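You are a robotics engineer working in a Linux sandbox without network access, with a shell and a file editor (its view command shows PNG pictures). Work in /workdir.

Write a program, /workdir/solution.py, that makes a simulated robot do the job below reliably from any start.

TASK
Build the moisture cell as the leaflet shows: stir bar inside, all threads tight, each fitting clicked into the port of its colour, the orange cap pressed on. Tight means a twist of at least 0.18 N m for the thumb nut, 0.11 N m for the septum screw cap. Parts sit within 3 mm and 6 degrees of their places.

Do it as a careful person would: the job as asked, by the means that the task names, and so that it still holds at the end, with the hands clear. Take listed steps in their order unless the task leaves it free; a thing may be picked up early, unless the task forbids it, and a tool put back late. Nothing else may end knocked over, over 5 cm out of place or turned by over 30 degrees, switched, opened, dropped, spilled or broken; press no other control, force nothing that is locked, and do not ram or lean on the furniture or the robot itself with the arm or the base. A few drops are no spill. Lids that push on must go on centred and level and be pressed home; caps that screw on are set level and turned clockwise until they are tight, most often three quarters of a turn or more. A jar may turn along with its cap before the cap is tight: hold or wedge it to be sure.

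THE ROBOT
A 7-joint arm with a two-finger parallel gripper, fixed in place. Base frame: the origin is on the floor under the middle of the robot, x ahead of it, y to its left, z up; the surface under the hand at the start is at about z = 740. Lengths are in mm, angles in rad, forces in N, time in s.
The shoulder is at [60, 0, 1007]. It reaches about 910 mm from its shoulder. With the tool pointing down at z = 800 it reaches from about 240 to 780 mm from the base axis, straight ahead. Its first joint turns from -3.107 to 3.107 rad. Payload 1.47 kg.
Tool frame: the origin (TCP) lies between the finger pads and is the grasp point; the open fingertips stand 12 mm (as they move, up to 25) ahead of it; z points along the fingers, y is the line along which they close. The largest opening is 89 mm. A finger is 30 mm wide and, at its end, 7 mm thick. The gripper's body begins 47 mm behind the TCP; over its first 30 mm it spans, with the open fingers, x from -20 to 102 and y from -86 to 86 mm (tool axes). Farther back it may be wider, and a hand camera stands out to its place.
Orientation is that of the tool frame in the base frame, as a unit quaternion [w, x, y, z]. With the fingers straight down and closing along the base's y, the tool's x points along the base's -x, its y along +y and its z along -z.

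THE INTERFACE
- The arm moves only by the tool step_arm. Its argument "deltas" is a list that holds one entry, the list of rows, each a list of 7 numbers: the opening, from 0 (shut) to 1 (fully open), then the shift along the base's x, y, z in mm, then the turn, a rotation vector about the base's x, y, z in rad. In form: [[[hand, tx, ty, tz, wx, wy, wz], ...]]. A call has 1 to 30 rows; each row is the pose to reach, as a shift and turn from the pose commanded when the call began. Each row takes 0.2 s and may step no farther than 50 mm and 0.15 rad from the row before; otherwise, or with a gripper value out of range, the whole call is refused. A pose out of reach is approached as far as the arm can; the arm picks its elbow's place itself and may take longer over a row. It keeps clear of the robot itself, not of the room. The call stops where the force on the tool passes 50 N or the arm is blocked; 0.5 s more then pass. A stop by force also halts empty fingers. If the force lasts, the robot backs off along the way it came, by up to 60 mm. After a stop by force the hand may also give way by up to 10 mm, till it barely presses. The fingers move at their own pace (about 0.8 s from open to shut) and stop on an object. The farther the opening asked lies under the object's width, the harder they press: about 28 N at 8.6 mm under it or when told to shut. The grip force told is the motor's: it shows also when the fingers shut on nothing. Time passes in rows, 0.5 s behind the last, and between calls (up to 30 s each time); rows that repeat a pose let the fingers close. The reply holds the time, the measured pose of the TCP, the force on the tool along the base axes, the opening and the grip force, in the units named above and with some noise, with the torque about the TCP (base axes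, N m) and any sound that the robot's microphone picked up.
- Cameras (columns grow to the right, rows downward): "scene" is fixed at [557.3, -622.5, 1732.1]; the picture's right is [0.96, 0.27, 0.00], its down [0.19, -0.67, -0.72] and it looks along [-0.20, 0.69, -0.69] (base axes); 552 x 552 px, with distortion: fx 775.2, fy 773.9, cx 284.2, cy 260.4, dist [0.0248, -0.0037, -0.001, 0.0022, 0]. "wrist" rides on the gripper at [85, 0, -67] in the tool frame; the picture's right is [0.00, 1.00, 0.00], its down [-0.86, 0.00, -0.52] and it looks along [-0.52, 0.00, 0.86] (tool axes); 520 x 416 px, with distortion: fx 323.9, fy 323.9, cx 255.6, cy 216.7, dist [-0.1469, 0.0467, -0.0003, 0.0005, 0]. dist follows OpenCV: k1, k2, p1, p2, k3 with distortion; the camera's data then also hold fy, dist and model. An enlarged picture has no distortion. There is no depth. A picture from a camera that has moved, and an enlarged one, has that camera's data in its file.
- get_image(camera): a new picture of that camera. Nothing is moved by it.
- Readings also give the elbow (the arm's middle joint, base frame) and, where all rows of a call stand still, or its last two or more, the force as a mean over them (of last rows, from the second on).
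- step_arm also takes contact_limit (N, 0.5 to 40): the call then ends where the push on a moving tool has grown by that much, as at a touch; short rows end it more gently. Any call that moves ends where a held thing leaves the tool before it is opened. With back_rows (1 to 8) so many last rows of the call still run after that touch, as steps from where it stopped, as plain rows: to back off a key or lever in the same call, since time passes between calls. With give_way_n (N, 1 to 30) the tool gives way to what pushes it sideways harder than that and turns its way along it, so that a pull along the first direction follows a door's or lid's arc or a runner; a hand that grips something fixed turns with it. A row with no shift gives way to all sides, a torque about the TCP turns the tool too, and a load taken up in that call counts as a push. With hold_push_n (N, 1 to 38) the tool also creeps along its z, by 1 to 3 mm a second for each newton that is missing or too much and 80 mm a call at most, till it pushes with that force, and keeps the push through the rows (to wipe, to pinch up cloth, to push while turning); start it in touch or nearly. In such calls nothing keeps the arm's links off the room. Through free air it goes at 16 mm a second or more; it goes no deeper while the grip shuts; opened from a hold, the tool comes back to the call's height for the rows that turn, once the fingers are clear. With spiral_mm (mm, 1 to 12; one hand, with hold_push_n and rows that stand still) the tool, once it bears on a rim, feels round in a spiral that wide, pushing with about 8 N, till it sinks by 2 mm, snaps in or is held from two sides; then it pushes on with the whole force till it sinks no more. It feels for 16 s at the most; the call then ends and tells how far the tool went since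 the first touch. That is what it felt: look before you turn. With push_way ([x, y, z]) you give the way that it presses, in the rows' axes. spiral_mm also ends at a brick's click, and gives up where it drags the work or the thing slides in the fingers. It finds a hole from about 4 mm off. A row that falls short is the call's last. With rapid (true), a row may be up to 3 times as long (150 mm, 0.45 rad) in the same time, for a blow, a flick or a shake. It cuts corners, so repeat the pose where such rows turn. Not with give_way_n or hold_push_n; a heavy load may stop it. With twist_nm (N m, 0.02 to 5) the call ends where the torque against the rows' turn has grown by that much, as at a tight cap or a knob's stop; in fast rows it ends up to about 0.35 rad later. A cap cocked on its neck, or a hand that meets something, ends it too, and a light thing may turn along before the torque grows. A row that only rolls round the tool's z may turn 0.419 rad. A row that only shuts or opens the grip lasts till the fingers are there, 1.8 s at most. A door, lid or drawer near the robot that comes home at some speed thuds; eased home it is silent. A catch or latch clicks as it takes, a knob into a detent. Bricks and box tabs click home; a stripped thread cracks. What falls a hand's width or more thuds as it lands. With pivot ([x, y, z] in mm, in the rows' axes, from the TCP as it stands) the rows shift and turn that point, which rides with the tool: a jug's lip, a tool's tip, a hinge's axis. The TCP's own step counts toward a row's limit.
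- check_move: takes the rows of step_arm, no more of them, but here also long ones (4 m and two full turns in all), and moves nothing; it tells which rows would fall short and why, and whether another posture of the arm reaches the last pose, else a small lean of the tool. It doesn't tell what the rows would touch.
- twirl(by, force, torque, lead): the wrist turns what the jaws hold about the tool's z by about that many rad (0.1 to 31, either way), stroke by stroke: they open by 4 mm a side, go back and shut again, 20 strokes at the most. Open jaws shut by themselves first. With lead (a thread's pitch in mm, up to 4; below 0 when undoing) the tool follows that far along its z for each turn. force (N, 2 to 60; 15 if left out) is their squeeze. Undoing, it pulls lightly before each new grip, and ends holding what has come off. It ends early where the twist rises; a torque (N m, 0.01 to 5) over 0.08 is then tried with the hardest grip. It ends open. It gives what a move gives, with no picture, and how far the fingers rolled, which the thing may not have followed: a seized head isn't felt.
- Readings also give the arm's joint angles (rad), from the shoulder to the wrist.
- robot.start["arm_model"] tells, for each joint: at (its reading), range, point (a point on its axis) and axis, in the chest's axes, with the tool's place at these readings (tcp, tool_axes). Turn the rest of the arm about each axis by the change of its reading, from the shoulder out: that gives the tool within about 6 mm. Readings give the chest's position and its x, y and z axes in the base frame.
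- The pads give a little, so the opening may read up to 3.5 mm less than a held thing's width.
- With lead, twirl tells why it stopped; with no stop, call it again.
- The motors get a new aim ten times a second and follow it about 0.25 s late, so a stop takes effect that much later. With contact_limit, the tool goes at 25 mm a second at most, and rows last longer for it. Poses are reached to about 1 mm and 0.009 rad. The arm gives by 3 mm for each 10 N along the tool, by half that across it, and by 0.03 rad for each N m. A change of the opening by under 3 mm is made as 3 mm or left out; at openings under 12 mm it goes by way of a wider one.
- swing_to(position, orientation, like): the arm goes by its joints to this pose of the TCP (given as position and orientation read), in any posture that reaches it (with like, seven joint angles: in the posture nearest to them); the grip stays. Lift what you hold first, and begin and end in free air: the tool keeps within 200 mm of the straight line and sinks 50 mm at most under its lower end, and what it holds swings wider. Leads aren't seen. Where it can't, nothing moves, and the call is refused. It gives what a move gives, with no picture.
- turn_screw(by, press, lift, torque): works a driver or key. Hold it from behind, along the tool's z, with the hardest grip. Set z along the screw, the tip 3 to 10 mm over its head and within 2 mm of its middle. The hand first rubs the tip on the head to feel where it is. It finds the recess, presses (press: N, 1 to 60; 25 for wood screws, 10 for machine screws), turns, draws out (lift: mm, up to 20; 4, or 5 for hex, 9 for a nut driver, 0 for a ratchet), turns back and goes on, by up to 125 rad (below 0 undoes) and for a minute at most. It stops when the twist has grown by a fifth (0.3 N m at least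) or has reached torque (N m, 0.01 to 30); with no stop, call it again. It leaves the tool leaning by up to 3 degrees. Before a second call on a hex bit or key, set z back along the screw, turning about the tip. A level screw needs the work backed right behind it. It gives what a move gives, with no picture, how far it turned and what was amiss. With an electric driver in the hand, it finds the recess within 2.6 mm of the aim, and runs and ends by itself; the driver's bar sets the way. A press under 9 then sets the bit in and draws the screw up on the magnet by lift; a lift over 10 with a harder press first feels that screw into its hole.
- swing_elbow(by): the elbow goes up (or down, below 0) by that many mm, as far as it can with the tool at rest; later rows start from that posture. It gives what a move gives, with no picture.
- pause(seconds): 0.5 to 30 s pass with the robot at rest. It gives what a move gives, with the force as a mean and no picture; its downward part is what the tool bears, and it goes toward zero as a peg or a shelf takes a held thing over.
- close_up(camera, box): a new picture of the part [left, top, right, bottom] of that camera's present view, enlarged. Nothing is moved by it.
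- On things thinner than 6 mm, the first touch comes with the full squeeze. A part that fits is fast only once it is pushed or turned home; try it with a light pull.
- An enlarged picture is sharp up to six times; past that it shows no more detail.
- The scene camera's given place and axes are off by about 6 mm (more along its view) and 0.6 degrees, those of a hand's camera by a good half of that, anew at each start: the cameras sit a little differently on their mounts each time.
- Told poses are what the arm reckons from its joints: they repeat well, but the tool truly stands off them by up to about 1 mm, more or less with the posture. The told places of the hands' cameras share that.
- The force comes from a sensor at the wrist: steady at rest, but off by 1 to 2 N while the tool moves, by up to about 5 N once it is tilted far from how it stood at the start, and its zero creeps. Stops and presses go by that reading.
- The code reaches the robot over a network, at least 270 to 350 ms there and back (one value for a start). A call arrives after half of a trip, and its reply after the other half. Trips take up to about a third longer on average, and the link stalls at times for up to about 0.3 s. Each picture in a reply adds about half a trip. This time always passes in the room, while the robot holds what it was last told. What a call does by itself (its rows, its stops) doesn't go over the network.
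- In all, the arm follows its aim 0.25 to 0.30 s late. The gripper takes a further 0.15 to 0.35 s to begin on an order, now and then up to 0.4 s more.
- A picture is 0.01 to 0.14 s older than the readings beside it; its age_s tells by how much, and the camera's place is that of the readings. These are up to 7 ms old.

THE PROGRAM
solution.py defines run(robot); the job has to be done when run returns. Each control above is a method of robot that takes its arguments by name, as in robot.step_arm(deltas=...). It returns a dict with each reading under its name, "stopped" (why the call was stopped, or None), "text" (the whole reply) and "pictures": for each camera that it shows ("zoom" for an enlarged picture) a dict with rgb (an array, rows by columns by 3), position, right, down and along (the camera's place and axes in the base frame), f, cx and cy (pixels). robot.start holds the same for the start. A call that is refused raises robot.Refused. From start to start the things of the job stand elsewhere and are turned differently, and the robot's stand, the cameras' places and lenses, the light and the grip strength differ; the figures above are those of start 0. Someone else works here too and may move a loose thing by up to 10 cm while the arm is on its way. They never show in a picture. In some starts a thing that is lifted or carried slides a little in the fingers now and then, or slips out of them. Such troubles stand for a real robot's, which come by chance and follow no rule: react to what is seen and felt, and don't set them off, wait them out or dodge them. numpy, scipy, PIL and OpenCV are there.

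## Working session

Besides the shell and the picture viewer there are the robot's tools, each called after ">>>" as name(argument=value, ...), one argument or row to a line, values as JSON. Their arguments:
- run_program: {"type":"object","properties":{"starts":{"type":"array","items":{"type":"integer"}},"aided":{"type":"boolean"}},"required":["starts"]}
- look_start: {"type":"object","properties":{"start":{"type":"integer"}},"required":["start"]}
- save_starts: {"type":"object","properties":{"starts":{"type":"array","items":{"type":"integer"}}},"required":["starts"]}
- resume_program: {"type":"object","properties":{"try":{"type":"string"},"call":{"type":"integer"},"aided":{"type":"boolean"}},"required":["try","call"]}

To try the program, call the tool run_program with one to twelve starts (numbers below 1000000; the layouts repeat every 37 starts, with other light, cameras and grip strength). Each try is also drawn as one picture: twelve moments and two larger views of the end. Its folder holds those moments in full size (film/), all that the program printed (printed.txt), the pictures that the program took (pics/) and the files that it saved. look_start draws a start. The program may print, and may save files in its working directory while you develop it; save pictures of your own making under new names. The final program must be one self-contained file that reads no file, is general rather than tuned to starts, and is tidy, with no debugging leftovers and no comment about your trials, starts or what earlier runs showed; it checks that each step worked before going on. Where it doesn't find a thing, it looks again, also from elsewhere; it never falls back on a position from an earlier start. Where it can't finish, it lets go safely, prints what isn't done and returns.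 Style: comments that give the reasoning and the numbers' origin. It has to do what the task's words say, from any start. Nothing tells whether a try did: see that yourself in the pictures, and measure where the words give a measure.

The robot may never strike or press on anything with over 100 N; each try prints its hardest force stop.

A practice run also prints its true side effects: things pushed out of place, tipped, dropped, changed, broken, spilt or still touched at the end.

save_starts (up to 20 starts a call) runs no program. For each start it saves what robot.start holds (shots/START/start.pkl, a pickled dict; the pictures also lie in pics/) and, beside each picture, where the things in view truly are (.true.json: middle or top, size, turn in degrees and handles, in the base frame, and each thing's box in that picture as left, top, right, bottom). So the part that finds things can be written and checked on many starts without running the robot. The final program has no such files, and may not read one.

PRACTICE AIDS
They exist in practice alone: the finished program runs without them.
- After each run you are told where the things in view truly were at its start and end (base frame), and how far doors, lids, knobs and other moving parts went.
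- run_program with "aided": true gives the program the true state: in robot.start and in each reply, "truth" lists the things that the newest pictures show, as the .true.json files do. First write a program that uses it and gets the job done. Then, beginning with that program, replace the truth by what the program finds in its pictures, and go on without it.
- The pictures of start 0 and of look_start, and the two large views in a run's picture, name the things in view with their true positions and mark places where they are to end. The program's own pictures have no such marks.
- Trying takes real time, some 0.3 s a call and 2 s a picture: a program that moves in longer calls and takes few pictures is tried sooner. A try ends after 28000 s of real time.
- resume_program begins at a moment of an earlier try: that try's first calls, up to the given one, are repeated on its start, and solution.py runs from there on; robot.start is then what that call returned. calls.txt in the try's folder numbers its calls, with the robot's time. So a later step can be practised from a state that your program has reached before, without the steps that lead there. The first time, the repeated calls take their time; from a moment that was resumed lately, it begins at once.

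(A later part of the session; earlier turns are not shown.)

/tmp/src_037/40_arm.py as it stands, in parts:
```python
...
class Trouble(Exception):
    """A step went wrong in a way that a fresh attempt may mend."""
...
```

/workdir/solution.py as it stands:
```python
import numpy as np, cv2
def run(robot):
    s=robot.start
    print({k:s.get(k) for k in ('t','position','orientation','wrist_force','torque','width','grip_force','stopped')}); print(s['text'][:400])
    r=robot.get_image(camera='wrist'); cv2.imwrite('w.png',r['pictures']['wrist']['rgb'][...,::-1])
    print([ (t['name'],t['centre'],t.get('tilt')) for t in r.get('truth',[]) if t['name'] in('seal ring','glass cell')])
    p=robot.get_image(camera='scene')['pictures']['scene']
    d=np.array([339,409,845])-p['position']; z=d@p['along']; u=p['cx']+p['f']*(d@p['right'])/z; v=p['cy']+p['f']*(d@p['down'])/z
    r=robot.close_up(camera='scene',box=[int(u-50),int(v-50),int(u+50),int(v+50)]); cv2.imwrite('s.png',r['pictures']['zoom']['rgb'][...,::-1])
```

```bash
cd /workdir; cat src/60_finding*; cat dev/y1.py dev/hook.py dev/t75.py dev/tools.py
```

```text
# ---------------------------------------------------------------- finding things

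LEVEL_MOVES = freedoms([EX, EY], [UP])


def peaks(image, size):
    """The pixels where spots about `size` across stand out from their surroundings, clearest first."""
    spots = cv2.GaussianBlur(image, (0, 0), size / 2.8) - 0.8 * cv2.GaussianBlur(image, (0, 0), size)
    rows, columns = np.nonzero((spots >= cv2.dilate(spots, np.ones((int(size * 0.7) | 1,) * 2))) & (spots > 0.015))
    return [np.array([columns[k], rows[k]], float) for k in np.argsort(-spots[rows, columns])[:60]]


def yaws_of(kind, rest):
    """Turns to try, so close that the ends of the thing are never over 3 mm off."""
    period, arm = (2 * math.pi, kind.height / 2) if rest in ('lying', 'tipped') else (kind.period, kind.radius)
    return np.linspace(0, period, max(1, math.ceil(period * arm / 6)), endpoint=False)


def attitudes(kind):
    """Orientations in which a part may have come to rest, so close that its ends are never over 7 mm off."""
    step = float(np.clip(10 / kind.size, 0.2, 0.4))
    steepest = 0.7 if kind in (LID, RING) else math.pi / 2 if kind in (BAR, SIEVE) else math.pi
    tilts = [turn(heading(way) * tilt) for tilt in np.linspace(0, steepest, math.ceil(steepest / step) + 1)
             for way in np.linspace(0, 2 * math.pi, max(1, round(2 * math.pi * math.sin(tilt) / step)), endpoint=False)]
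    return [tilt @ turn(UP * spin) for tilt in tilts for spin in np.arange(0, kind.period or step, step)], step


def vote(views, kind, turns, points, grain):
    """For each of some orientations, the score and the pose at that one of some points where all views
    together show the thing best."""
    centre, found = points.mean(0), []
    offsets = [view.project(points) - view.project(centre) for view in views]
    radii = [np.abs(offset).max() / view.scale(centre) + 2 * grain for view, offset in zip(views, offsets)]
    cells = {}
    for R in turns:
        total = 0
        for k, view in enumerate(views):
            scores, shrink, share = score_map(view, kind.solids, kind.skin, kind.placed(centre, R), radii[k], grain)
            if k not in cells:
                cells[k] = (np.round(offsets[k] / shrink).astype(int) + len(scores) // 2) @ [1, len(scores)]
            total = total + scores.ravel()[cells[k]] * min(1, share / 0.6)
        found.append((float(total.max()) / len(views), kind.placed(points[total.argmax()], R)))
    return sorted(found, key=lambda pair: -pair[0])


def calibrate(views, base):
    """The hand camera's true place on its mount, and the base's pose, from views of its ring and studs."""
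    mount_moves, base_moves = freedoms(np.eye(3), np.eye(3) / 10), freedoms(np.eye(3), [UP])
    apparent = []
    for view in views:
        view.camera = view.told
        # The told camera is off by up to 12 mm, so each view first finds the base for itself.
        guesses = [base.shifted(view.camera.axis * depth) for depth in (-8, 0, 8)]
        pose, _ = search(view, BASE_MARKS, None, guesses, 25, 0.8)
        apparent.append(fit([view], BASE_MARKS, pose, base_moves, (3, 2, 1, 0.6))[0])

    def unpack(x):
        return nudged(Pose(), mount_moves, x[:6], np.zeros(3)), nudged(base, base_moves, x[6:], base.p)

    x = np.zeros(10)
    for reach, softness in ((0.8, 30), (1.5, 0.6), (1.0, 0.6), (0.6, 0.6), (0.4, 0.6)):
        pairs = [match_edges(view, BASE_MARKS, pose, reach) for view, pose in zip(views, apparent)]

        def misfit(y):
            mount, pose = unpack(y)
            return np.concatenate([((view.project(pose(points), view.told * mount) - found) * normals).sum(1)
                                   / view.scale(base.p) for view, (points, found, normals, _) in zip(views, pairs)])

        weights = np.concatenate([pair[3] for pair in pairs])
        for soft in (softness, 0.6):
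            x = solve(misfit, x, weights, soft, np.full(10, 0.01))
        mount, pose = unpack(x)
        apparent = [pose] * len(views)
        for view in views:
            view.camera = view.told * mount
    return mount, pose, float(np.average(np.abs(misfit(x)) < 0.6, weights=weights + 0.1))


class Finder:
    """Finds things in wide pictures of the bench."""

    def __init__(self, bench):
        self.bench = bench
        self.area = None  # the outline of the bench top

    def find_base(self, view):
        """The base shows as a blue ring, 68 mm across; the turn comes from its block and studs."""
        best, best_score, level = None, 0.3, self.bench.level
        blobs, _ = ndimage.label(ndimage.binary_dilation(view.shade('blue') > 0.3))
        for rows, columns in ndimage.find_objects(blobs):
            point = view.at_height([(columns.start + columns.stop) / 2, (rows.start + rows.stop) / 2], level + 40)
            if 50 < (columns.stop - columns.start) / view.scale(point) < 100:
                poses = [upright([*point[:2], level], yaw) for yaw in np.radians(np.arange(0, 360, 5))]
                pose, score = search(view, BASE.solids, None, poses, 8)
                if score > best_score:
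                    best, best_score = fit([view], BASE.solids, pose, LEVEL_MOVES, (5, 3, 2))[0], score
        return best

    def find_leaflet(self, views):
        """The leaflet stands behind the base and faces it."""
        base = self.bench.base.pose
        view = min(views, key=lambda view: norm((view.eye - base.p)[:2]))
        pose = base * upright([0, 200, 0]) * LEAFLET_LEAN
        for radius, span in ((130, 0.5), (45, 0.15), (12, 0.04)):
            poses = [pose.turned(turn(UP * yaw), pose.p) for yaw in np.linspace(-span, span, 25)]
            pose, _ = search(view, LEAFLET_FACE, None, poses, radius, radius / 25)
        self.bench.leaflet.pose = fit(views, LEAFLET_FACE, pose, LEVEL_MOVES, (4, 2))[0] * LEAFLET_LEAN.inverse()

    def find_area(self, views):
        """Outlines the bench: the patches of plain ground that reach up to the base."""
        base = self.bench.base.pose
        cells = base(np.moveaxis(np.mgrid[-700:700:4, -400:400:4, 0:1], 0, -1)[:, :, 0])
        votes = np.zeros(cells.shape[:2])
        for view in views:
            pixels = view.project(cells)
            u, v = np.moveaxis(np.clip(np.round(pixels), 0, view.size - 1).astype(int), -1, 0)
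            _, saturation, brightness = np.moveaxis(view.hsv(1)[v, u], -1, 0)
            open_view = view.shows(pixels) & ~view.covered(view.fingers + self.bench.shapes(), 6)[v, u]
            votes += open_view * np.where((saturation < 0.1) & (np.abs(brightness - 1) < 0.22), 1, -1)
        patches, _ = ndimage.label(ndimage.binary_opening(votes > 0, iterations=3))
        beside_base = patches[np.linalg.norm(cells - base.p, axis=-1) < 220]
        top = np.isin(patches, beside_base[beside_base > 0])
        self.area = cv2.boxPoints(cv2.minAreaRect(cells[top][:, :2].astype(np.float32)))

    def inside(self, point):
        """How far (mm) a point lies inside the bench's edge."""
        return cv2.pointPolygonTest(self.area, tuple(map(float, point[:2])), True)

    def seeds(self, views, kind):
        """Places worth trying, as (view, point): unexplained spots of the kind's colour and size."""
        size = 2 * min(kind.hull.half[:2])
        z = self.bench.level + min(kind.height, 3 * size)
        found = []
        for view in views:
            image = np.maximum(view.slopes(1).max(0) - 0.15, 0)
            if kind.skin:
                image = image * cv2.dilate(view.shade(kind.skin[0][0]), np.ones((3, 3)))
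            image = image * ~view.covered(view.fingers + self.bench.shapes(self.holders(kind)), 2.5)
            scale = view.scale(view.at_height(view.centre, z))
            points = [view.at_height(pixel, z) for pixel in peaks(image, min(size, 16 if kind is LID else 99) * scale)]
            found += [(view, point) for point in points if self.inside(point) > 0][:6 if kind.period else 12]
        return found

    def holders(self, kind):
        """The things that may take up the same place: the rack and what stands in it."""
        rack = self.bench.stands[0]
        if kind is rack.kind:
            return [part for part in self.bench.parts if 'racked' in part.kind.rests]
        return [rack] if 'racked' in kind.rests else []

    def find(self, thing, views, rests):
        """Looks for a thing in some views, and sets its pose if it is there. Gives the likeliest pose, if any."""
        kind, size = thing.kind, thing.kind.size

        def screen(point):
            for view in views:
                view.screens = self.bench.screens(view.eye, point, size)

        for view in views:
            view.discount(self.bench.shapes(self.holders(kind)))
        rough = []
        for (view, point), rest in itertools.product(self.seeds(views, kind), rests):
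            screen(point)
            yaws = self.bench.base.pose.yaw + yaws_of(kind, rest)
            poses = [self.bench.resting(kind, rest, point, yaw) for yaw in yaws]
            rough.append(search(view, kind.solids, kind.skin, poses, 6 + 0.55 * size, size / 30))
        best, best_score = None, 0.15
        for pose, _ in sorted(rough, key=lambda found: -found[1])[:4 + 2 * len(rests)]:
            screen(pose(kind.middle))
            pose, _ = fit(views, kind.solids, pose, LEVEL_MOVES, (3, 2, 1.5))
            score = evidence(views, kind.solids, kind.skin, pose)
            if score > best_score and self.plausible(kind, pose):
                best, best_score = pose, score
        if best:
            # A part that lies close to another thing has lost some edges along with that thing's.
            for view in views:
                view.discount([])
            screen(best(kind.middle))
            best_score = evidence(views, kind.solids, kind.skin, best)
        # Clear glass, and parts that stand half hidden in the rack, show fewer of their edges.
        thing.pose = best if best_score > (0.25 if kind is GLASS or 'racked' in rests else 0.35) else None
        note('find', kind.name, best_score)
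        return best

    def find_fallen(self, thing, views, point, radius):
        """Looks for a part that may rest on or against other things, any way up, within a radius of a point."""
        bench, kind = self.bench, thing.kind
        grain, (turns, step) = float(np.clip(kind.size / 18, 1, 2.5)), attitudes(kind)
        across = np.arange(-radius, radius + 1, 2 * grain)
        heights = np.arange(min(kind.hull.half), 150, 2 * grain) + bench.level
        points = np.stack(np.meshgrid(point[0] + across, point[1] + across, heights), -1).reshape(-1, 3)
        gaps = np.minimum(bench.gaps(points, 0, self.holders(kind), kind.size + 1), points[:, 2] - bench.level)
        # Its middle is neither inside another thing nor farther from all than its own size.
        points = points[(gaps > 2) & (gaps < kind.size) & ((points[:, 2] < bench.level + 50 + kind.size) | (gaps < 15))]
        for view in views:
            view.discount(bench.shapes(self.holders(kind)))
            view.screens = []
        rough = []
        for _, pose in vote(views, kind, turns, points, grain):
            if len(rough) < 8 and all(norm(pose(kind.middle) - other(kind.middle)) > 8
                                      or angle_between(pose.axis, other.axis) > 2 * step for other in rough):
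                rough.append(pose)
        best, best_score = None, 0.0
        for pose in rough:
            for pose, score in self.refine(kind, views, pose, step / 2, grain / 2):
                if score > best_score and self.plausible(kind, pose):
                    best, best_score = pose, score
        note('fallen', kind.name, best_score, best and (best(kind.middle), best.axis))
        thing.pose = best if best_score > 0.27 else None

    def refine(self, kind, views, pose, step, grain):
        """Fits a rough pose with all its freedoms, and laid flat if it nearly is; gives each with its score."""
        bench, middle, axes = self.bench, pose(kind.middle), pose.R.T[:3 if kind.period else 2]
        for view in views:
            view.screens = bench.screens(view.eye, middle, kind.size + 10)

        def fitted(turns, points, moves):
            found = vote(views, kind, turns, points, grain)[0][1]
            found, share = fit(views, kind.solids, found, moves, (3 * grain, 1.5, 1.0, 0.6, 0.4))
            return found, math.sqrt(share * evidence(views, kind.solids, kind.skin, found, 0.8))

        turns = [turn(np.array(x) @ axes) @ pose.R for x in itertools.product((-step, 0, step), repeat=len(axes))]
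        offsets = np.array(list(itertools.product(range(-6, 7), repeat=3))) * 1.6 * grain
        if kind in (CAP, SCREW_CAP):  # their outlines hardly tell one end from the other
            turns += [R @ turn(EX * math.pi) for R in turns]
        pose, score = fitted(turns, middle + offsets, freedoms(np.eye(3), axes))
        # Whatever doesn't rest flat has to lean on something.
        if bench.room(pose(husk(kind)), 0) < 4:
            yield pose, 0.9 * score
        for rest in kind.rests:
            flat = bench.resting(kind, rest, pose(kind.middle), bearing(pose.axis) if leans(pose) else pose.yaw)
            if angle_between(flat.axis, pose.axis) < 0.35 and norm(flat(kind.middle) - pose(kind.middle)) < 12:
                turns = [turn(UP * yaw) @ flat.R for yaw in (-step / 2, 0, step / 2)]
                yield fitted(turns, flat(kind.middle) + offsets[offsets[:, 2] == 0], LEVEL_MOVES)

    def plausible(self, kind, pose):
        """Whether a thing could be there: on the bench, and in nothing but a part that it may have pushed aside."""
        bench, middle, skip = self.bench, pose(kind.middle), self.holders(kind)
        points = pose(husk(kind))
        return (self.inside(middle) > -12 and bench.clearance(kind, pose) > -2.5
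                and bench.room(middle[None], 0, skip) > 2.5 and bench.room(points, 0, skip) > -14
                and bench.room(points, 0, skip + bench.parts) > -2.5)

    def recheck(self, thing, views):
        """Corrects the record of a loose part that may have been pushed aside."""
        pose, middle, thing.pose = thing.pose, thing.middle, None
        self.find(thing, views, thing.kind.rests)
        if thing.pose is None or not 4 < norm(thing.middle - middle) < 80:
            thing.pose = pose
SKIP=(); RESUME=None
def done_hook(name):
    j=DEV['job']
    if DEV['truth']: log('truth',[(t['name'],j.bench.base.pose.local(t['centre']),t['tilt']) for t in DEV['truth'] if NAMES.get(t['name'],t['name'])==name])
    save_state(j,'%02d'%(15-len(j.to_do)))
_gb=Eyes.get_bearings
def _gb2(self):
    if not RESUME: _gb(self); save_state(DEV['job'],'00')
Eyes.get_bearings=_gb2
_co=Build.carry_out
def _co2(self,step):
    if step.thing.kind not in SKIP: _co(self,step)
Build.carry_out=_co2
_bi=Build.__init__
def _bi2(self,robot):
    S=RESUME and pickle.load(open('/workdir/runs/%s.pkl'%RESUME,'rb'))
    DEV['start']=S['start'] if S else robot.start; DEV['job']=self
    _bi(self,Proxy(robot,DEV['start']))
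    if S:
        for st in self.to_do[:15-S['todo']]: st.inserted=st.fast=True; self.seen.add(st)
        load_state(self,S); self.to_do=self.to_do[15-S['todo']:]
        if 'position' in robot.start: self.arm.reading=robot.start
        else: self.arm.call('pause',seconds=0.5); DEV['n']=S['n']+1
Build.__init__=_bi2
_run=run
def run(robot):
    try: _run(robot)
    except Exception:
        log(traceback.format_exc()); raise
    log('END',time.time()-DEV['t0'])
_bb=Build.build
def _bb2(self):
    try: _bb(self)
    except Trouble: raise
    except Exception:
        log('# CRASH',traceback.format_exc()); raise
Build.build=_bb2
# ---- development hooks
import pickle, time, os, traceback
np.set_printoptions(precision=2, suppress=True, linewidth=220)
LOG=open('log.txt','w',buffering=1)
def log(*a): print(*a,file=LOG)
DEV={'n':0,'pics':0,'truth':None,'t0':time.time()}
_call=Arm.call
def _logged(self, control, **k):
    DEV['n']+=1
    t=time.time()
    try: r=_call(self,control,**k)
    except Trouble as e:
        DEV['n']-=1; log(DEV['n'],control,'REFUSED',e); raise
    if r.get('truth'): DEV['truth']=r['truth']
    if control in('get_image','close_up'):
        P=dict(list(r['pictures'].values())[0]); P['width']=self.width; P['truth']=r.get('truth'); P['q']=self.reading['joint angles']; P['tcp']=self.reading['position']
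        pickle.dump(P,open('p%03d.pkl'%DEV['n'],'wb'))
        log(DEV['n'],control,r.get('position'))
    elif 'position' in r:
        a={x:y for x,y in k.items() if x not in('deltas','position','orientation','like')}
        if 'deltas' in k: a=(len(k['deltas'][0]),np.array(k['deltas'][0][-1]),a)
        extra=[l for l in r['text'].splitlines() if l.split(':')[0] not in ('t','position','orientation','wrist_force','mean force','torque','width','grip_force','joint angles','elbow','chest position','chest axes',"joints allow a turn about the tool's z of")]
        log(DEV['n'],control,a,'t',r['t'],'p',r['position'],'F',r.get('mean force',r['wrist_force']),'T',r['torque'],'w',r['width'],r['grip_force'],*(['q',r['joint angles'],'dq %.2f'%np.abs(np.array(k['like'])-r['joint angles']).max()] if 'like' in k else []),*extra,'%.1fs'%(time.time()-t))
    return r
Arm.call=_logged
class Proxy:
    def __init__(s,robot,start): s._r=robot; s.start=start
    def __getattr__(s,k): return getattr(s._r,k)
def resumed_arm(robot,folder):
    arm=Arm(Proxy(robot,pickle.load(open('/workdir/runs/%s/start.pkl'%folder,'rb'))))
    if 'position' in robot.start: arm.reading=robot.start
    else: arm.call('pause',seconds=0.5)
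    return arm

def note(*a,show=None):
    if a[0]=='DONE': done_hook(a[1])
    log('#',*[round(x,2) if isinstance(x,float) else x for x in a])
    if show:
        view,solids,pose=show
        f='o%03d.png'%DEV['n']
        im=cv2.imread(f) if os.path.exists(f) else np.ascontiguousarray(view.rgb[...,::-1].clip(0,255).astype(np.uint8))
        P,T=outline(solids,pose,view.eye,4/view.scale(pose.p)); P=P[view.sees(pose(P))]
        for u in view.project(pose(P)): cv2.circle(im,(int(u[0]*8),int(u[1]*8)),5,(0,255,0),-1,cv2.LINE_AA,3)
        cv2.imwrite(f,im)
NAMES={'cell stir bar':'stir bar','cell lid':'lid','platinum electrode':'electrode','drying tube cap':'orange cap'}
def truth_of(thing,bench):
    T=[t for t in DEV['truth'] or [] if NAMES.get(t['name'],t['name'])==thing.kind.name]
    return [(bench.base.pose.local(t['centre']),t['tilt'],t['yaw']) for t in T]
def save_state(job,tag):
    b=job.bench; every=[b.base,b.leaflet]+b.stands+b.parts
    pickle.dump(dict(poses=[(t.pose and (t.pose.p,t.pose.R),0) for t in every],todo=len(job.to_do),level=b.level,mount=(job.arm.mount.p,job.arm.mount.R),area=job.eyes.finder.area,colour=job.eyes.bench_colour,opening=job.arm.opening,start=DEV['start'],n=DEV['n']),open('state_%s.pkl'%tag,'wb'))
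    log('=== STATE',tag,'call',DEV['n'])
def load_state(job,S):
    b=job.bench; every=[b.base,b.leaflet]+b.stands+b.parts
    for t,(p,f) in zip(every,S['poses']): t.pose=p and Pose(*p)
    b.level=S['level']; job.arm.mount=Pose(*S['mount']); job.eyes.finder.area=S['area']; job.eyes.bench_colour=S['colour']; job.arm.opening=S['opening']; DEV['n']=S['n']
from dry import *
S=pk('/workdir/runs/036_start297/state_00.pkl'); r=Fake(S['start']); B=Build(r); r.B=B; b=B.bench
B.arm.mount=Pose(*S['mount']); b.level=S['level']; B.eyes.finder.area=S['area']
for t,(p,f) in zip([b.base,b.leaflet]+b.stands+b.parts,S['poses']): t.pose=p and Pose(*p)
t=b.part(STOPPER); print(b.base.pose.local(t.middle), t.pose.axis)
m=B.best_parking(t,None); print(m.hold.cost,m.hold.width,m.taking.cost,m.taking.opening,(m.taking.pose*m.hold.tool).axis)
s=source(B.pilot,t); print('planned',s.tightness([m.taking.pose*m.hold.tool],m.taking.opening))
rng=np.random.default_rng(0); out=[]
for k in range(40):
    p=m.taking.pose.turned(turn(UP*rng.normal()*.02),t.middle).shifted([*rng.normal(size=2)*.9,0]); tool=p*m.hold.tool
    s.tight=False; a=s.tightness([tool],m.taking.opening)[0]; c=s.tightness([tool],m.taking.opening,False)[0]; s.tight=True; d=s.tightness([tool],m.taking.opening)[0]
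    out.append(np.isfinite([a,d,c]))
print('normal, tight, none',np.mean(out,0))
import pickle, sys, glob, json, os, time
def load_src(g, upto='99'):
    g.setdefault('note',lambda *a,**k:None)
    for f in sorted(glob.glob(os.environ.get('SRC','/workdir/src')+'/*.py')):
        if os.path.basename(f)[:2]<=upto: exec(compile(open(f).read(),f,'exec'),g)
import numpy as np, cv2
np.set_printoptions(precision=2, suppress=True, linewidth=200)
def pk(f): return pickle.load(open(f,'rb'))
def draw(g, view, things, k=1, spacing=0.8, im=None, col=(0,255,0)):
    if im is None: im=cv2.resize(view.rgb[...,::-1].clip(0,255).astype(np.uint8),None,fx=k,fy=k,interpolation=cv2.INTER_CUBIC)
    for solids,pose in things:
        P,T=g['outline'](solids,pose,view.eye,spacing); P=P[view.sees(pose(P))]
        for u in view.project(pose(P)):
            u=(u+0.5)*k-0.5
            cv2.circle(im,(int(u[0]*8),int(u[1]*8)),6,col,-1,cv2.LINE_AA,3)
    return im
def grid(ims,cols,out):
    H=max(i.shape[0] for i in ims); W=max(i.shape[1] for i in ims)
    ims=[cv2.copyMakeBorder(i,0,H-i.shape[0],0,W-i.shape[1],0) for i in ims]
    while len(ims)%cols: ims.append(np.zeros_like(ims[0]))
    cv2.imwrite(out,np.vstack([np.hstack(ims[i:i+cols]) for i in range(0,len(ims),cols)]))
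def folder(i):
    return f'/workdir/runs/006_start{i}' if i in (2,3) else f'/workdir/runs/009_start{i}'
def pics(d):
    fs=sorted(glob.glob(d+'/p[0-9]*.pkl')); return [pk(f) for f in fs]
def truth(i):
    T=json.load(open(f'/workdir/shots/{i}/pics/000_scene.true.json'))['things']
    return T
NAMES={'glass cell':'GLASS','cell stir bar':'BAR','seal ring':'RING','cell lid':'LID','septum':'SEPTUM','sieve cartridge':'SIEVE','thumb nut':'NUT','septum screw cap':'SCREW_CAP','platinum electrode':'ELECTRODE','dosing tip':'DOSER','drain tube':'DRAIN','port stopper':'STOPPER','drying tube':'TUBE','drying tube cap':'CAP'}

def mkview(g,P,arm):
    v=g['View'](P); v.tool=v.told*arm.camera_in_tool.inverse()
    if 'tcp' in P: v.tool.p=np.array(P['tcp']); v.told=v.tool*arm.camera_in_tool
    v.camera=v.told*arm.mount; v.fingers=[(g['finger_solids'](P['width']),v.tool)]; return v
def mkarm(g,d):
    class R: start=pk(d+'/start.pkl')
    return g['Arm'](R)

def state(g,d,tag):
    S=pk(f'/workdir/runs/{d}/state_{tag}.pkl')
    class R: start=S['start']
    arm=g['Arm'](R); Pose=g['Pose']; arm.mount=Pose(*S['mount']); b=g['Bench'](arm.linkage.shoulder); b.level=S['level']
    for t,(p,f) in zip([b.base,b.leaflet]+b.stands+b.parts,S['poses']): t.pose=p and Pose(*p); t.fitted=f
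    return arm,b,S
def getview(g,d,n,arm,S=None):
    P=pk(f'/workdir/runs/{d}/p{n:03d}.pkl'); v=mkview(g,P,arm); v.truth=P.get('truth')
    if S: v.bench_colour=S['colour']
    return v
def calls(d,pat):
    L=open(f'/workdir/runs/{d}/log.txt').read().splitlines(); out=[]; n=0
    for l in L:
        if l[:1].isdigit(): n=int(l.split()[0])
        if pat in l: out.append(n)
    return out
```

```bash
cd /workdir; sed -n 30,62p src/70_grasps.py; for d in runs/035_* runs/036_*; do awk -v d=$(basename $d) '/# plan seal ring/{f=1} /# DONE seal ring/{f=0} f&&/# in hand/{ih=$0} f&&/# (touch|spiral|pushed)/{print d, substr(ih,11), "|", substr($0,3,60)}' $d/log.txt; done
```

```text
        self.tool, self.width, self.cost = tool, width, cost

    @property
    def coaxial(self):
        return self.tool.axis[2] < -0.999 and norm(self.tool.p[:2]) < 0.5


def pinches(kind, grip, start, end, depth=0.0):
    """Holds across a part's axis that suit the poses at both ends of a move, the best first.

    Each is given by the tool's tilt against that axis and by the place of the fingertips' middle.
    At the end these may reach farther down than usual by `depth`."""
    width, low, high = grip
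    stretch = np.outer(np.arange(low + 0.5, high), UP)
    tips = np.array([(side, 0, h) for side in range(-15, 16) for h in np.arange(low - 12, high + 12)], float)
    holds = []
    for tilt in np.arange(-16, 16) * math.pi / 16:
        R = tool_down((0, 0, 0), 0, tilt).R
        fits, cost = np.ones(len(tips), bool), 0.0
        for pose, steepest, extra in ((start, 1.2, 0), (end, 1.6, depth)):
            up = pose.axis[2] if leans(pose) and kind is not LID else np.sign(pose.axis[2])
            down = np.array([math.copysign(math.sqrt(1 - up ** 2), tilt), 0, -up])
            # The lower corner of the fingertips stays 1.2 mm off the bench, or off what the part goes into.
            floor, lean = -low if up == 1 else kind.extent(down), angle_between(R[:, 2], down)
            fits &= (tips @ down + 14 * abs(R[:, 0] @ down) <= floor + extra - 1.2) & (lean < steepest)
            # With the camera under a level hand, the picture hardly tells how far ahead a port is.
            cost += 0.8 * lean ** 2 + 0.5 * (lean > 0.1) + 1.0 * (R[:, 0] @ down > 0.7)
        across, _, ahead = np.moveaxis((stretch - tips[fits, None]) @ R, -1, 0)
        # The pads' flat is 26 wide and 36 long. A hold is the surer, the longer their line of touch is and the
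        # farther it keeps from the fingertips.
        touch = (np.abs(across) < 13) & (ahead < 0) & (ahead > -36)
        length = np.maximum(touch.sum(1), 0.1)
        cost = (cost + 14 / length + 0.07 * np.abs((across * touch).sum(1) / length) + 0.01 * (ahead < -25).sum(1)
035_start21 [ 0.34 -0.15 -0.87] [-0.01  0.   -0.  ] 0.81 | touch 1.12 [-0.2  -0.1   0.6  -0.01 -0.01  0.  ]
035_start21 [ 0.34 -0.15 -0.87] [-0.01  0.   -0.  ] 0.81 | pushed 0.02 [-0.8  -0.4   7.    0.08  0.01  0.  ] False
035_start23 [0.21 0.77 0.13] [ 0.  0. -0.] 0.85 | touch 1.44 [-0.4  -0.2   0.9   0.01 -0.01 -0.01]
035_start23 [0.21 0.77 0.13] [ 0.  0. -0.] 0.85 | pushed 0.24 [ 0.8   0.6   6.7  -0.07 -0.04  0.  ] False
035_start23 [0.21 0.77 0.13] [ 0.  0. -0.] 0.85 | spiral -0.75 [ 0.   -0.1   1.    0.04 -0.03 -0.01] False
035_start23 [0.21 0.77 0.13] [ 0.  0. -0.] 0.85 | touch -0.85 [-0.2  -0.2   2.    0.01 -0.02 -0.01]
035_start57 [-0.5   0.4  -1.06] [-0.01 -0.    0.  ] 0.87 | touch 1.02 [ 0.1  -0.7   0.8   0.07  0.03  0.  ]
035_start57 [-0.5   0.4  -1.06] [-0.01 -0.    0.  ] 0.87 | pushed -0.08 [-0.4  -0.4   9.    0.07  0.05 -0.01] False
035_start57 [-0.5   0.4  -1.06] [-0.01 -0.    0.  ] 0.87 | spiral 0.13 [ 0.3   0.7  -0.3   0.    0.06  0.01] False
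035_start57 [-0.5   0.4  -1.06] [-0.01 -0.    0.  ] 0.87 | touch -0.17 [ 0.2   0.6   1.8  -0.03  0.06  0.01]
035_start58 [ 0.99  0.1  -1.21] [-0.03 -0.01 -0.  ] 0.85 | touch 0.32 [-0.2  -0.4   3.5  -0.02  0.04  0.01]
035_start59 [ 0.77 -0.39 -1.09] [-0.01 -0.    0.  ] 0.86 | touch 0.96 [-0.2  -0.3   1.1   0.    0.03  0.  ]
035_start60 [-0.48  0.27 -0.92] [-0.01  0.    0.  ] 0.85 | touch 2.32 [ 0.4  -0.1  -0.2   0.01  0.04 -0.01]
035_start60 [-0.48  0.27 -0.92] [-0.01  0.    0.  ] 0.85 | pushed -0.38 [ 0.6  -0.3   4.5   0.03 -0.03  0.  ] False
035_start61 [ 0.4   0.54 -0.35] [-0. -0. -0.] 0.84 | touch 1.43 [-0.4  -0.4   0.3   0.06 -0.06  0.  ]
035_start61 [ 0.4   0.54 -0.35] [-0. -0. -0.] 0.84 | pushed -0.57 [ 0.5  -0.7   4.8   0.06 -0.08  0.  ] False
035_start62 [-0.4   0.28  0.11] [-0.  0.  0.] 0.82 | touch -0.15 [-0.6   0.2   1.3   0.03 -0.02  0.  ]
035_start63 [-0.34  0.18 -0.63] [-0.01 -0.    0.  ] 0.78 | touch 0.21 [-0.2   0.1   0.7  -0.05 -0.02 -0.01]
035_start64 [ 0.05  0.37 -0.52] [-0.01 -0.    0.  ] 0.75 | touch 0.4 [-0.1  -0.3   0.5   0.    0.01  0.01]
035_start65 [-0.46  0.16  0.05] [ 0.  0. -0.] 0.77 | touch 0.23 [ 0.1  -0.2   0.8  -0.03  0.03 -0.01]
035_start66 [ 0.08  0.49 -0.53] [-0.01 -0.01  0.  ] 0.86 | touch 6.97 [-0.2   0.    0.2  -0.02  0.    0.02]
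035_start66 [ 0.08  0.49 -0.53] [-0.01 -0.01  0.  ] 0.86 | pushed -0.33 [ 0.4   1.    5.4   0.05 -0.09  0.01] False
036_start296 [ 0.13  0.14 -0.04] [-0.  0. -0.] 0.73 | touch -0.06 [ 0.   -0.1   0.8   0.04 -0.01  0.  ]
036_start297 [-0.14  0.24  0.2 ] [-0.01 -0.    0.  ] 0.87 | touch 0.23 [0.1  0.7  3.1  0.01 0.02 0.01]
036_start298 [ 0.64  0.5  -0.7 ] [-0.01 -0.   -0.  ] 0.82 | touch 2.74 [-0.3  -0.4   1.4  -0.01 -0.01  0.  ]
036_start298 [ 0.64  0.5  -0.7 ] [-0.01 -0.   -0.  ] 0.82 | pushed 1.24 [-1.2  -0.1   8.2  -0.   -0.02  0.01] False
036_start298 [ 0.64  0.5  -0.7 ] [-0.01 -0.   -0.  ] 0.82 | spiral -0.53 [-0.6  -0.5   0.5  -0.05  0.    0.  ] False
036_start298 [ 0.64  0.5  -0.7 ] [-0.01 -0.   -0.  ] 0.82 | touch -0.53 [-0.7  -0.7   2.6  -0.04  0.    0.  ]
036_start299 [ 0.35  0.61 -0.19] [-0. -0. -0.] 0.79 | touch 0.61 [-0.1  -0.1   0.8  -0.01  0.02  0.01]
036_start300 [-0.01  0.16  0.06] [ 0. -0.  0.] 0.88 | touch 0.4 [-0.2  -0.8   0.7   0.06  0.08 -0.01]
036_start301 [-0.05  0.36 -0.39] [-0.01 -0.   -0.  ] 0.82 | touch 0.55 [-0.2  -0.3   0.4   0.01 -0.01  0.  ]
036_start302 [ 0.01  0.27 -0.45] [-0.01 -0.    0.  ] 0.84 | touch 0.44 [ 0.    0.4   2.2  -0.03  0.03  0.  ]
036_start303 [-0.34  0.15 -0.86] [-0.01 -0.    0.  ] 0.85 | touch 0.54 [-0.1   0.1   0.9  -0.05  0.    0.  ]
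036_start304 [-1.14  0.67 -1.1 ] [-0.02  0.01 -0.  ] 0.72 | touch 1.88 [ 0.4   0.    0.6  -0.07  0.02  0.  ]
036_start304 [-1.14  0.67 -1.1 ] [-0.02  0.01 -0.  ] 0.72 | pushed -0.12 [-0.3  -0.1   5.6  -0.05  0.01  0.  ] False
036_start305 [ 0.11  0.73 -1.83] [-0.04 -0.   -0.  ] 0.83 | touch 0.2 [-0.2  -0.1   1.    0.   -0.04 -0.01]
036_start306 [ 0.31  0.38 -0.03] [-0. -0. -0.] 0.81 | touch 6.36 [-0.4   0.2   0.1  -0.02 -0.04 -0.02]
036_start306 [ 0.31  0.38 -0.03] [-0. -0. -0.] 0.81 | pushed -0.14 [-0.1   0.9   8.    0.2  -0.1  -0.01] False
036_start307 [-0.33 -0.06  0.03] [-0.  0. -0.] 0.77 | touch 0.1 [-0.2  -0.4   2.6   0.07  0.03  0.01]
```

```bash
cd /workdir; cat src/40_arm.py; cat dev/dry.py | head -80
```

```text
# ---------------------------------------------------------------- the arm

FULL_OPEN = 89.0


class Trouble(Exception):
    """A step went wrong in a way that a fresh attempt may mend."""


def tips_ahead(width):
    """How far the fingertips stand ahead of the TCP: they swing on 55 mm links, from 12 to 25."""
    return math.sqrt(55 ** 2 - (width / 2 - 8.9) ** 2) - 30


def tool_down(p, yaw, pitch=0.0):
    """Fingers down, the camera's side towards `yaw`; a pitch swings the fingers towards that side."""
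    return Pose(p, np.column_stack([heading(yaw), heading(yaw - math.pi / 2), -UP]) @ turn(EY * pitch))


def finger_solids(width):
    tip = tips_ahead(width)
    return [block for side in (-1, 1) for block in (
        Block((-16.5, 16.5), (side * width / 2, side * (width / 2 + 9)), (tip - 45, tip)),
        Block((-16.5, 16.5), (side * (width / 2 + 6), side * (width / 2 + 16)), (tip - 62, tip - 14)),
        Block((-14, 14), (side * (width / 2 + 6), side * (width / 2 + 40)), (tip - 72, tip - 48)))]


def lattice(x, y, z, spacing):
    """Points on the faces of a box."""
    axes = [np.linspace(a, b, max(2, math.ceil(abs(b - a) / spacing) + 1)) for a, b in (x, y, z)]
    points = np.array(list(itertools.product(*axes)))
    return points[((points == points[0]) | (points == points[-1])).any(1)]


# Body, camera, camera bracket and the box on the far side, in tool axes.
HAND_BODY = [((-21, 21), (-50, 50), (-85, -47)), ((-34, 34), (-50, 50), (-155, -95)),
             ((68, 108), (-15, 15), (-100, -54)), ((35, 68), (-7, 7), (-140, -100)),
             ((-64, -30), (-21, 21), (-137, -82))]


@functools.cache
def hand_points(width, tight=False):
    """Points on the hand at an opening (whole mm), each with the room that it needs round it.

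    For tight places the margins are smaller, and the points closer so that no stud slips between them."""
    tip, points, room = tips_ahead(width), [], []
    for rise in (0, 3, 7, 12, 18, 25, 33, 42, 52, 61):
        # A finger is 7 mm thick at its end and thickens towards its joint; its corners are rounded.
        half = 12.5 if rise == 0 else 15.5
        ring = lattice((-half, half), (width / 2, width / 2 + 7 + 0.42 * rise), (0, 0), 4.5)[::2]
        ring = ring[(np.abs(ring[:, 0]) == half) | (ring[:, 1] == ring[0, 1]) | (ring[:, 1] == ring[-1, 1])
                    | (rise == 0)]
        points.append(ring + UP * (tip - rise))
        room.append(np.full(len(ring), (0.5 + 0.05 * rise) * (0.4 if tight else 1)))
    joint, elbow = np.array([0, width / 2 + 33, tip - 61]), np.array([0, 58 + 0.33 * width, -52 - 0.3 * width])
    link = np.array([joint + (elbow - joint) * t + EX * x for t in np.linspace(0, 1, 6) for x in (-8, 0, 8)])
    finger = np.vstack(points + [link])
    room = np.concatenate(room + [np.full(len(link), 5.0 if tight else 7.0)])
    body = np.vstack([lattice(*spans, 7.5 if tight else 13) for spans in HAND_BODY])
    return (np.vstack([finger, finger * [1, -1, 1], body]),
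            np.concatenate([room, room, np.full(len(body), 3.0 if tight else 7.0)]))


class Linkage:
    """The arm's joints as robot.start describes them; all methods take many postures at once."""

    def __init__(self, start):
        model, chest = start['arm_model'], np.array(start['chest position'])
        self.at = np.array(model['at'])
        self.low, self.high = np.array(model['range']).T
        self.points, self.axes = np.array(model['point']) + chest, unit(model['axis'])
        self.tool = Pose(model['tcp'] + chest, Rotation.from_matrix(np.transpose(model['tool_axes'])).as_matrix())
        self.shoulder = self.points[1]
        # Past these bends the hand would come near the forearm.
        self.low[5], self.high[5] = max(self.low[5], -1.5), min(self.high[5], 2.3)
        self.shunned = []  # postures to which the robot has refused to swing

    def forward(self, q):
        """Tool axes and places, and the joints' points and axes."""
        R, p = np.tile(np.eye(3), (len(q), 1, 1)), np.zeros((len(q), 3))
        points, axes = [], []
        for k, (point, axis) in enumerate(zip(self.points, self.axes)):
            points.append(R @ point + p)
            axes.append(R @ axis)
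            K, a = np.cross(np.eye(3), axis), (q[:, k] - self.at[k])[:, None, None]
            R = R @ (np.eye(3) + np.sin(a) * K + (1 - np.cos(a)) * (K @ K))
            p = points[-1] - R @ point
        return R @ self.tool.R, R @ self.tool.p + p, np.stack(points, 1), np.stack(axes, 1)

    def inverse(self, poses, seed=None):
        """Elbow-up postures for tool poses, and how awkward each is (infinite if out of reach)."""
        want_R, want_p = np.array([pose.R for pose in poses]), np.array([pose.p for pose in poses])
        if seed is None:
            wrist = want_p - 240 * want_R[:, :, 2] - self.shoulder
            q = np.tile([0, 0, 0, 1.7, 0, 1.3, 0.0], (len(poses), 1))
            q[:, 0] = np.arctan2(wrist[:, 1], wrist[:, 0])
            # Roll the hand as it would be rolled after standing the wanted pose upright.
            level = [shortest_turn(pose.axis, -UP) @ pose.R[:, 0] for pose in poses]
            q[:, 6] = wrap(q[:, 0] - [bearing(x) for x in level])
            q[:, 5] -= 1.2 * (want_R[:, :2, 2] * unit(wrist[:, :2])).sum(1)
        else:
            q = np.tile(np.array(seed, float), (len(poses), 1))
        swivel = q[0, 2]
        for k in range(45):
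            q = np.clip(q, self.low + 0.06, self.high - 0.06)
            R, p, points, axes = self.forward(q)
            # Lengths count in units of 300 mm, to weigh about as much as angles.
            miss = np.hstack([(want_p - p) / 300, Rotation.from_matrix(want_R @ R.transpose(0, 2, 1)).as_rotvec()])
            J = np.concatenate([np.cross(axes, p[:, None] - points) / 300, axes], 2).transpose(0, 2, 1)
            # The spare joint keeps the others off their ends, and else the elbow where it began. Swivelling
            # would hardly open a folded elbow, and only bring the forearm against the shoulder.
            wish = (np.maximum(self.low + 0.35 - q, 0) - np.maximum(q - self.high + 0.35, 0)) * 0.8
            wish[:, 2] += 0.25 * (swivel - q[:, 2])
            wish[:, 3] = 0
            wish *= k < 35
            grown = J @ J.transpose(0, 2, 1) + np.eye(6) * (0.02 if k < 12 else 0.001)
            step = wish + (J.transpose(0, 2, 1) @ np.linalg.solve(grown, miss[..., None] - J @ wish[..., None]))[..., 0]
            q = q + step * np.minimum(1, 0.4 / np.maximum(np.abs(step).max(1, keepdims=True), 1e-9))
        room = np.minimum(q - self.low, self.high - q)
        weakest = np.linalg.svd(J, compute_uv=False)[:, -1]
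        fold = np.maximum(np.abs(q[:, 2]) - 0.3, 0) * np.maximum(q[:, 3] - 2.6, 0)
        # Awkward are joints near their ends, a stretched arm, an elbow far back where no camera sees it,
        # and an arm that is folded up sideways.
        awkward = (8 * np.maximum(0.4 - room, 0).sum(1) + 25 * np.maximum(0.22 - weakest, 0) + 0.3 * q[:, 2] ** 2
                   + 0.2 * q[:, 4] ** 2 + 6 * np.maximum(-0.55 - q[:, 1], 0) + 40 * fold)
        for posture in self.shunned:
            awkward += 6 * (np.abs(q - posture)[:, :6].max(1) < 0.4)
        reached = (np.abs(miss).max(1) < 1e-3) & (room.min(1) > 0.05) & (q[:, 3] > 0.6) & (fold < 0.15)
        return q, np.where(reached, awkward, np.inf)

    def pose(self, q):
        R, p, _, _ = self.forward(np.array([q]))
        return Pose(p[0], R[0])

    def give(self, q):
        """How far (mm, rad) the tool yields to each N and N m: as the robot's data say, and by another
        1.2 mrad for each N m on a joint. The joints' share sends a tool that is pushed up outward as well."""
        R, p, points, axes = (a[0] for a in self.forward(np.array([q])))
        J = np.hstack([np.cross(axes, p - points) / 1000, axes]).T
        wrist = linalg.block_diag(R @ np.diag([0.15, 0.15, 0.3]) @ R.T, 0.03 * np.eye(3))
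        return wrist + np.diag([1.2] * 3 + [0.0012] * 3) @ J @ J.T

    def limbs(self, q):
        """Balls that enclose the wrist, the forearm and the elbow: centres and radii."""
        R, p, points, _ = (a[0] for a in self.forward(np.array([q])))
        wrist = [p - R[:, 2] * back for back in (170, 210, 250)]
        forearm = np.linspace(points[5], points[3], 8)
        return np.vstack([wrist, forearm]), np.array([52] * 3 + [62, 62] + [75] * 6)


class Arm:
    """The robot's controls in terms of poses."""

    def __init__(self, robot):
        self.robot, self.reading = robot, robot.start
        self.linkage = Linkage(robot.start)
        self.opening = min(FULL_OPEN, self.reading['width'] + 0.5)
        self.lens = View(robot.start['pictures']['wrist'])
        self.camera_in_tool = self.linkage.tool.inverse() * self.lens.told
        self.mount = Pose()
        self.zero = np.zeros(6)
        self.clicked = False  # whether a click has been heard since this was last reset

    def call(self, control, **arguments):
        try:
            reply = getattr(self.robot, control)(**arguments)
        except self.robot.Refused as refusal:
            raise Trouble(f'{control} was refused: {refusal}') from refusal
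        if 'position' in reply:
            self.reading = reply
        self.clicked |= any(line.startswith('heard') and ('snap' in line or 'click' in line)
                            for line in reply['text'].splitlines())
        return reply

    @property
    def pose(self):
        w, x, y, z = self.reading['orientation']
        return Pose(self.reading['position'], Rotation.from_quat([x, y, z, w]).as_matrix())

    @property
    def posture(self):
        return np.array(self.reading['joint angles'])

    @property
    def width(self):
        return self.reading['width']

    @property
    def wrench(self):
        """Force and torque on the tool, over what the sensor read when it was last known to be free."""
        force = self.reading.get('mean force', self.reading['wrist_force'])
        return np.array([*force, *self.reading['torque']]) - self.zero

    def tare(self):
        self.zero = self.zero + self.wrench

    def rows(self, steps, **options):
        """Runs rows of (shift, turn) from the commanded pose; gives why it stopped, or None."""
        hand = self.opening / FULL_OPEN
        return self.call('step_arm', deltas=[[[hand, *map(float, step)] for step in steps]], **options)['stopped']

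    def shift(self, shift, rotvec=(0, 0, 0), stride=30.0, **options):
        """A straight move by so much, `stride` mm a row."""
        move = np.concatenate([shift, rotvec])
        count = max(1, math.ceil(norm(shift) / stride), math.ceil(norm(rotvec) / 0.12))
        for first in range(0, count, 30):
            stopped = self.rows([move * (k + 1) / count for k in range(min(30, count - first))], **options)
            if stopped:
                return stopped
        return None

    def move(self, pose, stride=30.0, **options):
        now = self.pose
        return self.shift(pose.p - now.p, rotvec_of(pose.R @ now.R.T), stride, **options)

    def settle(self, pose, point=(0, 0, 0), within=0.4):
        """Nudges the tool till a point that rides with it stands over its place.

        Each move ends some 0.3 mm off at random, so small misses are averaged rather than chased."""
        for count in (2, 3, 4):
            miss = pose(point) - self.pose(point)
            if norm(miss * [1, 1, 0.4]) < within * count / 2:
                break
            self.shift(miss if norm(miss) > 1.4 else miss / count)

    def bear(self, force, point):
        """Moves the commanded pose so that the tool pushes straight down through a point with a force."""
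        wanted = force * np.concatenate([UP, np.cross(point - self.pose.p, UP) / 1000])
        move = self.linkage.give(self.posture) @ (self.wrench - wanted)
        self.shift(move[:3], move[3:], stride=4.0)

    def grip(self, opening):
        self.opening = float(np.clip(opening, 0, FULL_OPEN))
        self.rows(np.zeros((2, 6)))

    def swing(self, q, splits=2):
        """Goes to a posture by the joints. A refused swing is halved: its way may have sagged too far."""
        pose = self.linkage.pose(q)
        x, y, z, w = Rotation.from_matrix(pose.R).as_quat().tolist()
        try:
            return self.call('swing_to', position=pose.p.tolist(), orientation=[w, x, y, z], like=q.tolist())['stopped']
        except Trouble:
            if not splits:
                raise
        return self.swing((self.posture + q) / 2, splits - 1) or self.swing(q, splits - 1)

    def camera_at(self, tool):
        return tool * self.camera_in_tool * self.mount

    def viewpoint(self, point, distance, yaw, pitch=0.0):
        """The tool pose that has a point on the camera's axis, at a distance."""
        camera = self.camera_at(tool_down((0, 0, 0), yaw, pitch))
        return tool_down(point - camera.axis * distance - camera.p, yaw, pitch)

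    def look(self, points=None, border=0.0):
        """A picture of the hand camera, enlarged to frame some points with a border (mm) if given."""
        if points is None:
            picture = self.call('get_image', camera='wrist')['pictures']['wrist']
        else:
            camera, size = self.camera_at(self.pose), self.lens.size
            pixels = self.lens.project(np.atleast_2d(points), camera)
            pad = border * self.lens.focal[0] / max(camera.local(np.atleast_2d(points))[:, 2].mean(), 50)
            # Beyond six times an enlargement shows no more detail.
            half = size / 2 * np.clip(((np.ptp(pixels, axis=0) + 2 * pad) / size).max(), 1 / 6, 1)
            centre = np.clip((pixels.min(0) + pixels.max(0)) / 2, half, size - half)
            box = np.round([*(centre - half), *(centre + half)]).astype(int).tolist()
            picture = self.call('close_up', camera='wrist', box=box)['pictures']['zoom']
        # The camera's told place and the tool's differ by a millimetre or so; all is reckoned from the tool's.
        view = View(picture)
        view.tool = Pose(self.pose.p, view.told.R @ self.camera_in_tool.R.T)
        view.told = view.tool * self.camera_in_tool
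        view.camera = view.told * self.mount
        view.fingers = [(finger_solids(self.width), view.tool)]
        return view
# dry run of the whole build with a kinematic stand-in for the robot
from tools import *
import copy, traceback
OUT=[]
def note(*a,show=None):
    if a[0] in('TROUBLE','park','drag'): OUT.append(' '.join(map(str,a)))
    if a[0]=='plan' and a[2] and VERB: OUT.append('%s %.1f+%.1f'%(a[1][:3]+a[1][-3:],a[2][0],a[2][1]))
VERB=0
load_src(globals())
cal=pk('cal.pkl')
class Fake:
    class Refused(Exception): pass
    def __init__(s,start):
        s.start=start; s.L=Linkage(start); s.q=np.array(start['joint angles']); s.pose=s.L.pose(s.q); s.w=88.7; s.n=0; s.heard=''
    def audit(s,pose,w):
        B=s.B; b=B.bench
        if b.base.pose is None: return
        pts=pose(hand_points(round(w))[0]); c=B.pilot.carried
        for what,P in (('hand',pts),)+((('load',pose(B.pilot.seat(husk(c.kind)))),) if c else ()):
            for t in b.things():
                if t is c or norm(t.middle-pose.p)>t.kind.size+220: continue
                own=t.pose.local(P)
                if t.kind.hull.distance(own).min()>0: continue
                g=min(so.distance(own).min() for so in t.kind.solids)
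                cur=B.to_do[0] if B.to_do else None
                if g<-0.3 and not (what=='load' and (t in b.stands or cur and (t is cur.host or t.kind in (RING,GLASS,SEPTUM,LID,SIEVE) and cur.host.kind in (BASE,LID,TUBE) and g>-4))) and not (cur and t is cur.thing and g>-3.5):
                    m='HIT %s/%s in %s'%(what,t.kind.name,cur and cur.thing.kind.name)
                    if not any(o.startswith(m) for o in OUT): OUT.append(m+' %.1f'%g)
    def reply(s,stopped=None,**k):
        s.audit(s.pose,s.w)
        x,y,z,w=Rotation.from_matrix(s.pose.R).as_quat(); s.n+=1; h,s.heard=s.heard,''
        return dict({'position':s.pose.p.tolist(),'orientation':[w,x,y,z],'joint angles':s.q.tolist(),'width':s.w,'wrist_force':[0,0,0],'torque':[0,0,0],'stopped':stopped,'text':h},**k)
    def step_arm(s,deltas,**o):
        rows=np.array(deltas[0]); assert len(rows)<=30
        d=np.diff(np.vstack([np.zeros(6),rows[:,1:]]),axis=0); assert np.linalg.norm(d[:,:3],axis=1).max()<=50 and np.linalg.norm(d[:,3:],axis=1).max()<=.15
        p0=s.pose
        for r in rows[[len(rows)//2,-1]]:
            want=Pose(p0.p+r[1:4],turn(r[4:])@p0.R); (q,),(c,)=s.L.inverse([want],s.q)
            if c==np.inf:
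                e=norm(s.L.pose(q).p-want.p)
                if e>2: OUT.append('SHORT %s by %.0f'%(s.B.to_do[0].thing.kind.name if s.B.to_do else '',e)); want=s.L.pose(q)
            s.q,s.pose=q,want; s.audit(want,s.w)
        w=rows[-1,0]*89
        if s.grasp and w<s.grasp: w=s.grasp
        else: s.grasp=0
        s.w=w
        return s.reply()
    grasp=0
    def swing_to(s,position,orientation,like):
        for q in np.linspace(s.q,like,7)[1:-1]: s.audit(s.L.pose(q),s.w)
        s.q=np.array(like); s.pose=s.L.pose(s.q); return s.reply()
    def twirl(s,by,**k): s.w=s.B.hands.hold.width+12; s.grasp=0; return s.reply('torque asked' if by>10 else None,**{'fingers rolled':by})
class V: screens=[]
Eyes.close_up=lambda s,*a:V()
Eyes.inspect=lambda s,t:t.pose
Eyes.in_hand=lambda s,v:(s.pilot.seat,1)
Eyes.sight=lambda s,h,v:np.zeros(3)
Eyes.on_cell=lambda s,t,g,h:g
Hands.clinging=lambda s,t:False
def _bar(s,g):
    floor=g.pose(UP*8)
    if not s.pilot.go_to_any([s.arm.viewpoint(floor,250,s.arm.pose.yaw+a,.54) for a in (0,.5,-.5,1,-1)]): OUT.append('nobarview')
    return upright(floor)*Pose(-EX*12.5,turn(EY*math.pi/2))
Eyes.bar_in_glass=_bar
def _push(s,f,p,home):
    if f>30 or s.arm.robot.snap: s.arm.clicked=True
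Hands.push=_push
_co=Hands.close_on
def _co2(s,thing,hold,tool,h):
    r=s.arm.robot; g=s.arm.grip
    def grip(o): r.grasp=hold.width; g(o)
    s.arm.grip=grip
    try: _co(s,thing,hold,tool,h)
    finally: s.arm.grip=g
Hands.close_on=_co2
_sh=Hands.shove
def _sh2(s,thing,tool,posture,shift):
    old=thing.pose; _sh(s,thing,tool,posture,shift); thing.pose=old.shifted(shift); s.eyes.lost.pop(thing)
Hands.shove=_sh2
def world(i):
```

```bash
cd /workdir/dev; cat build.py; cat > y9.py <<'E'
STOP=3
_dh=done_hook
def done_hook(name):
    _dh(name)
    if 15-len(DEV['job'].to_do)>=STOP: raise Trouble('dev stop')
E
python build.py hook y1 y9; tail -5 ../solution.py
```

```text
import sys, glob
out=''.join(open(f).read() for f in sorted(glob.glob('/workdir/src/*.py')))
for f in sys.argv[1:]: out+='\n\n'+open('/workdir/dev/'+f+'.py').read()
open('/workdir/solution.py','w').write(out)
print(len(out.splitlines()),'lines')
2685 lines
STOP=3
_dh=done_hook
def done_hook(name):
    _dh(name)
    if 15-len(DEV['job'].to_do)>=STOP: raise Trouble('dev stop')
```

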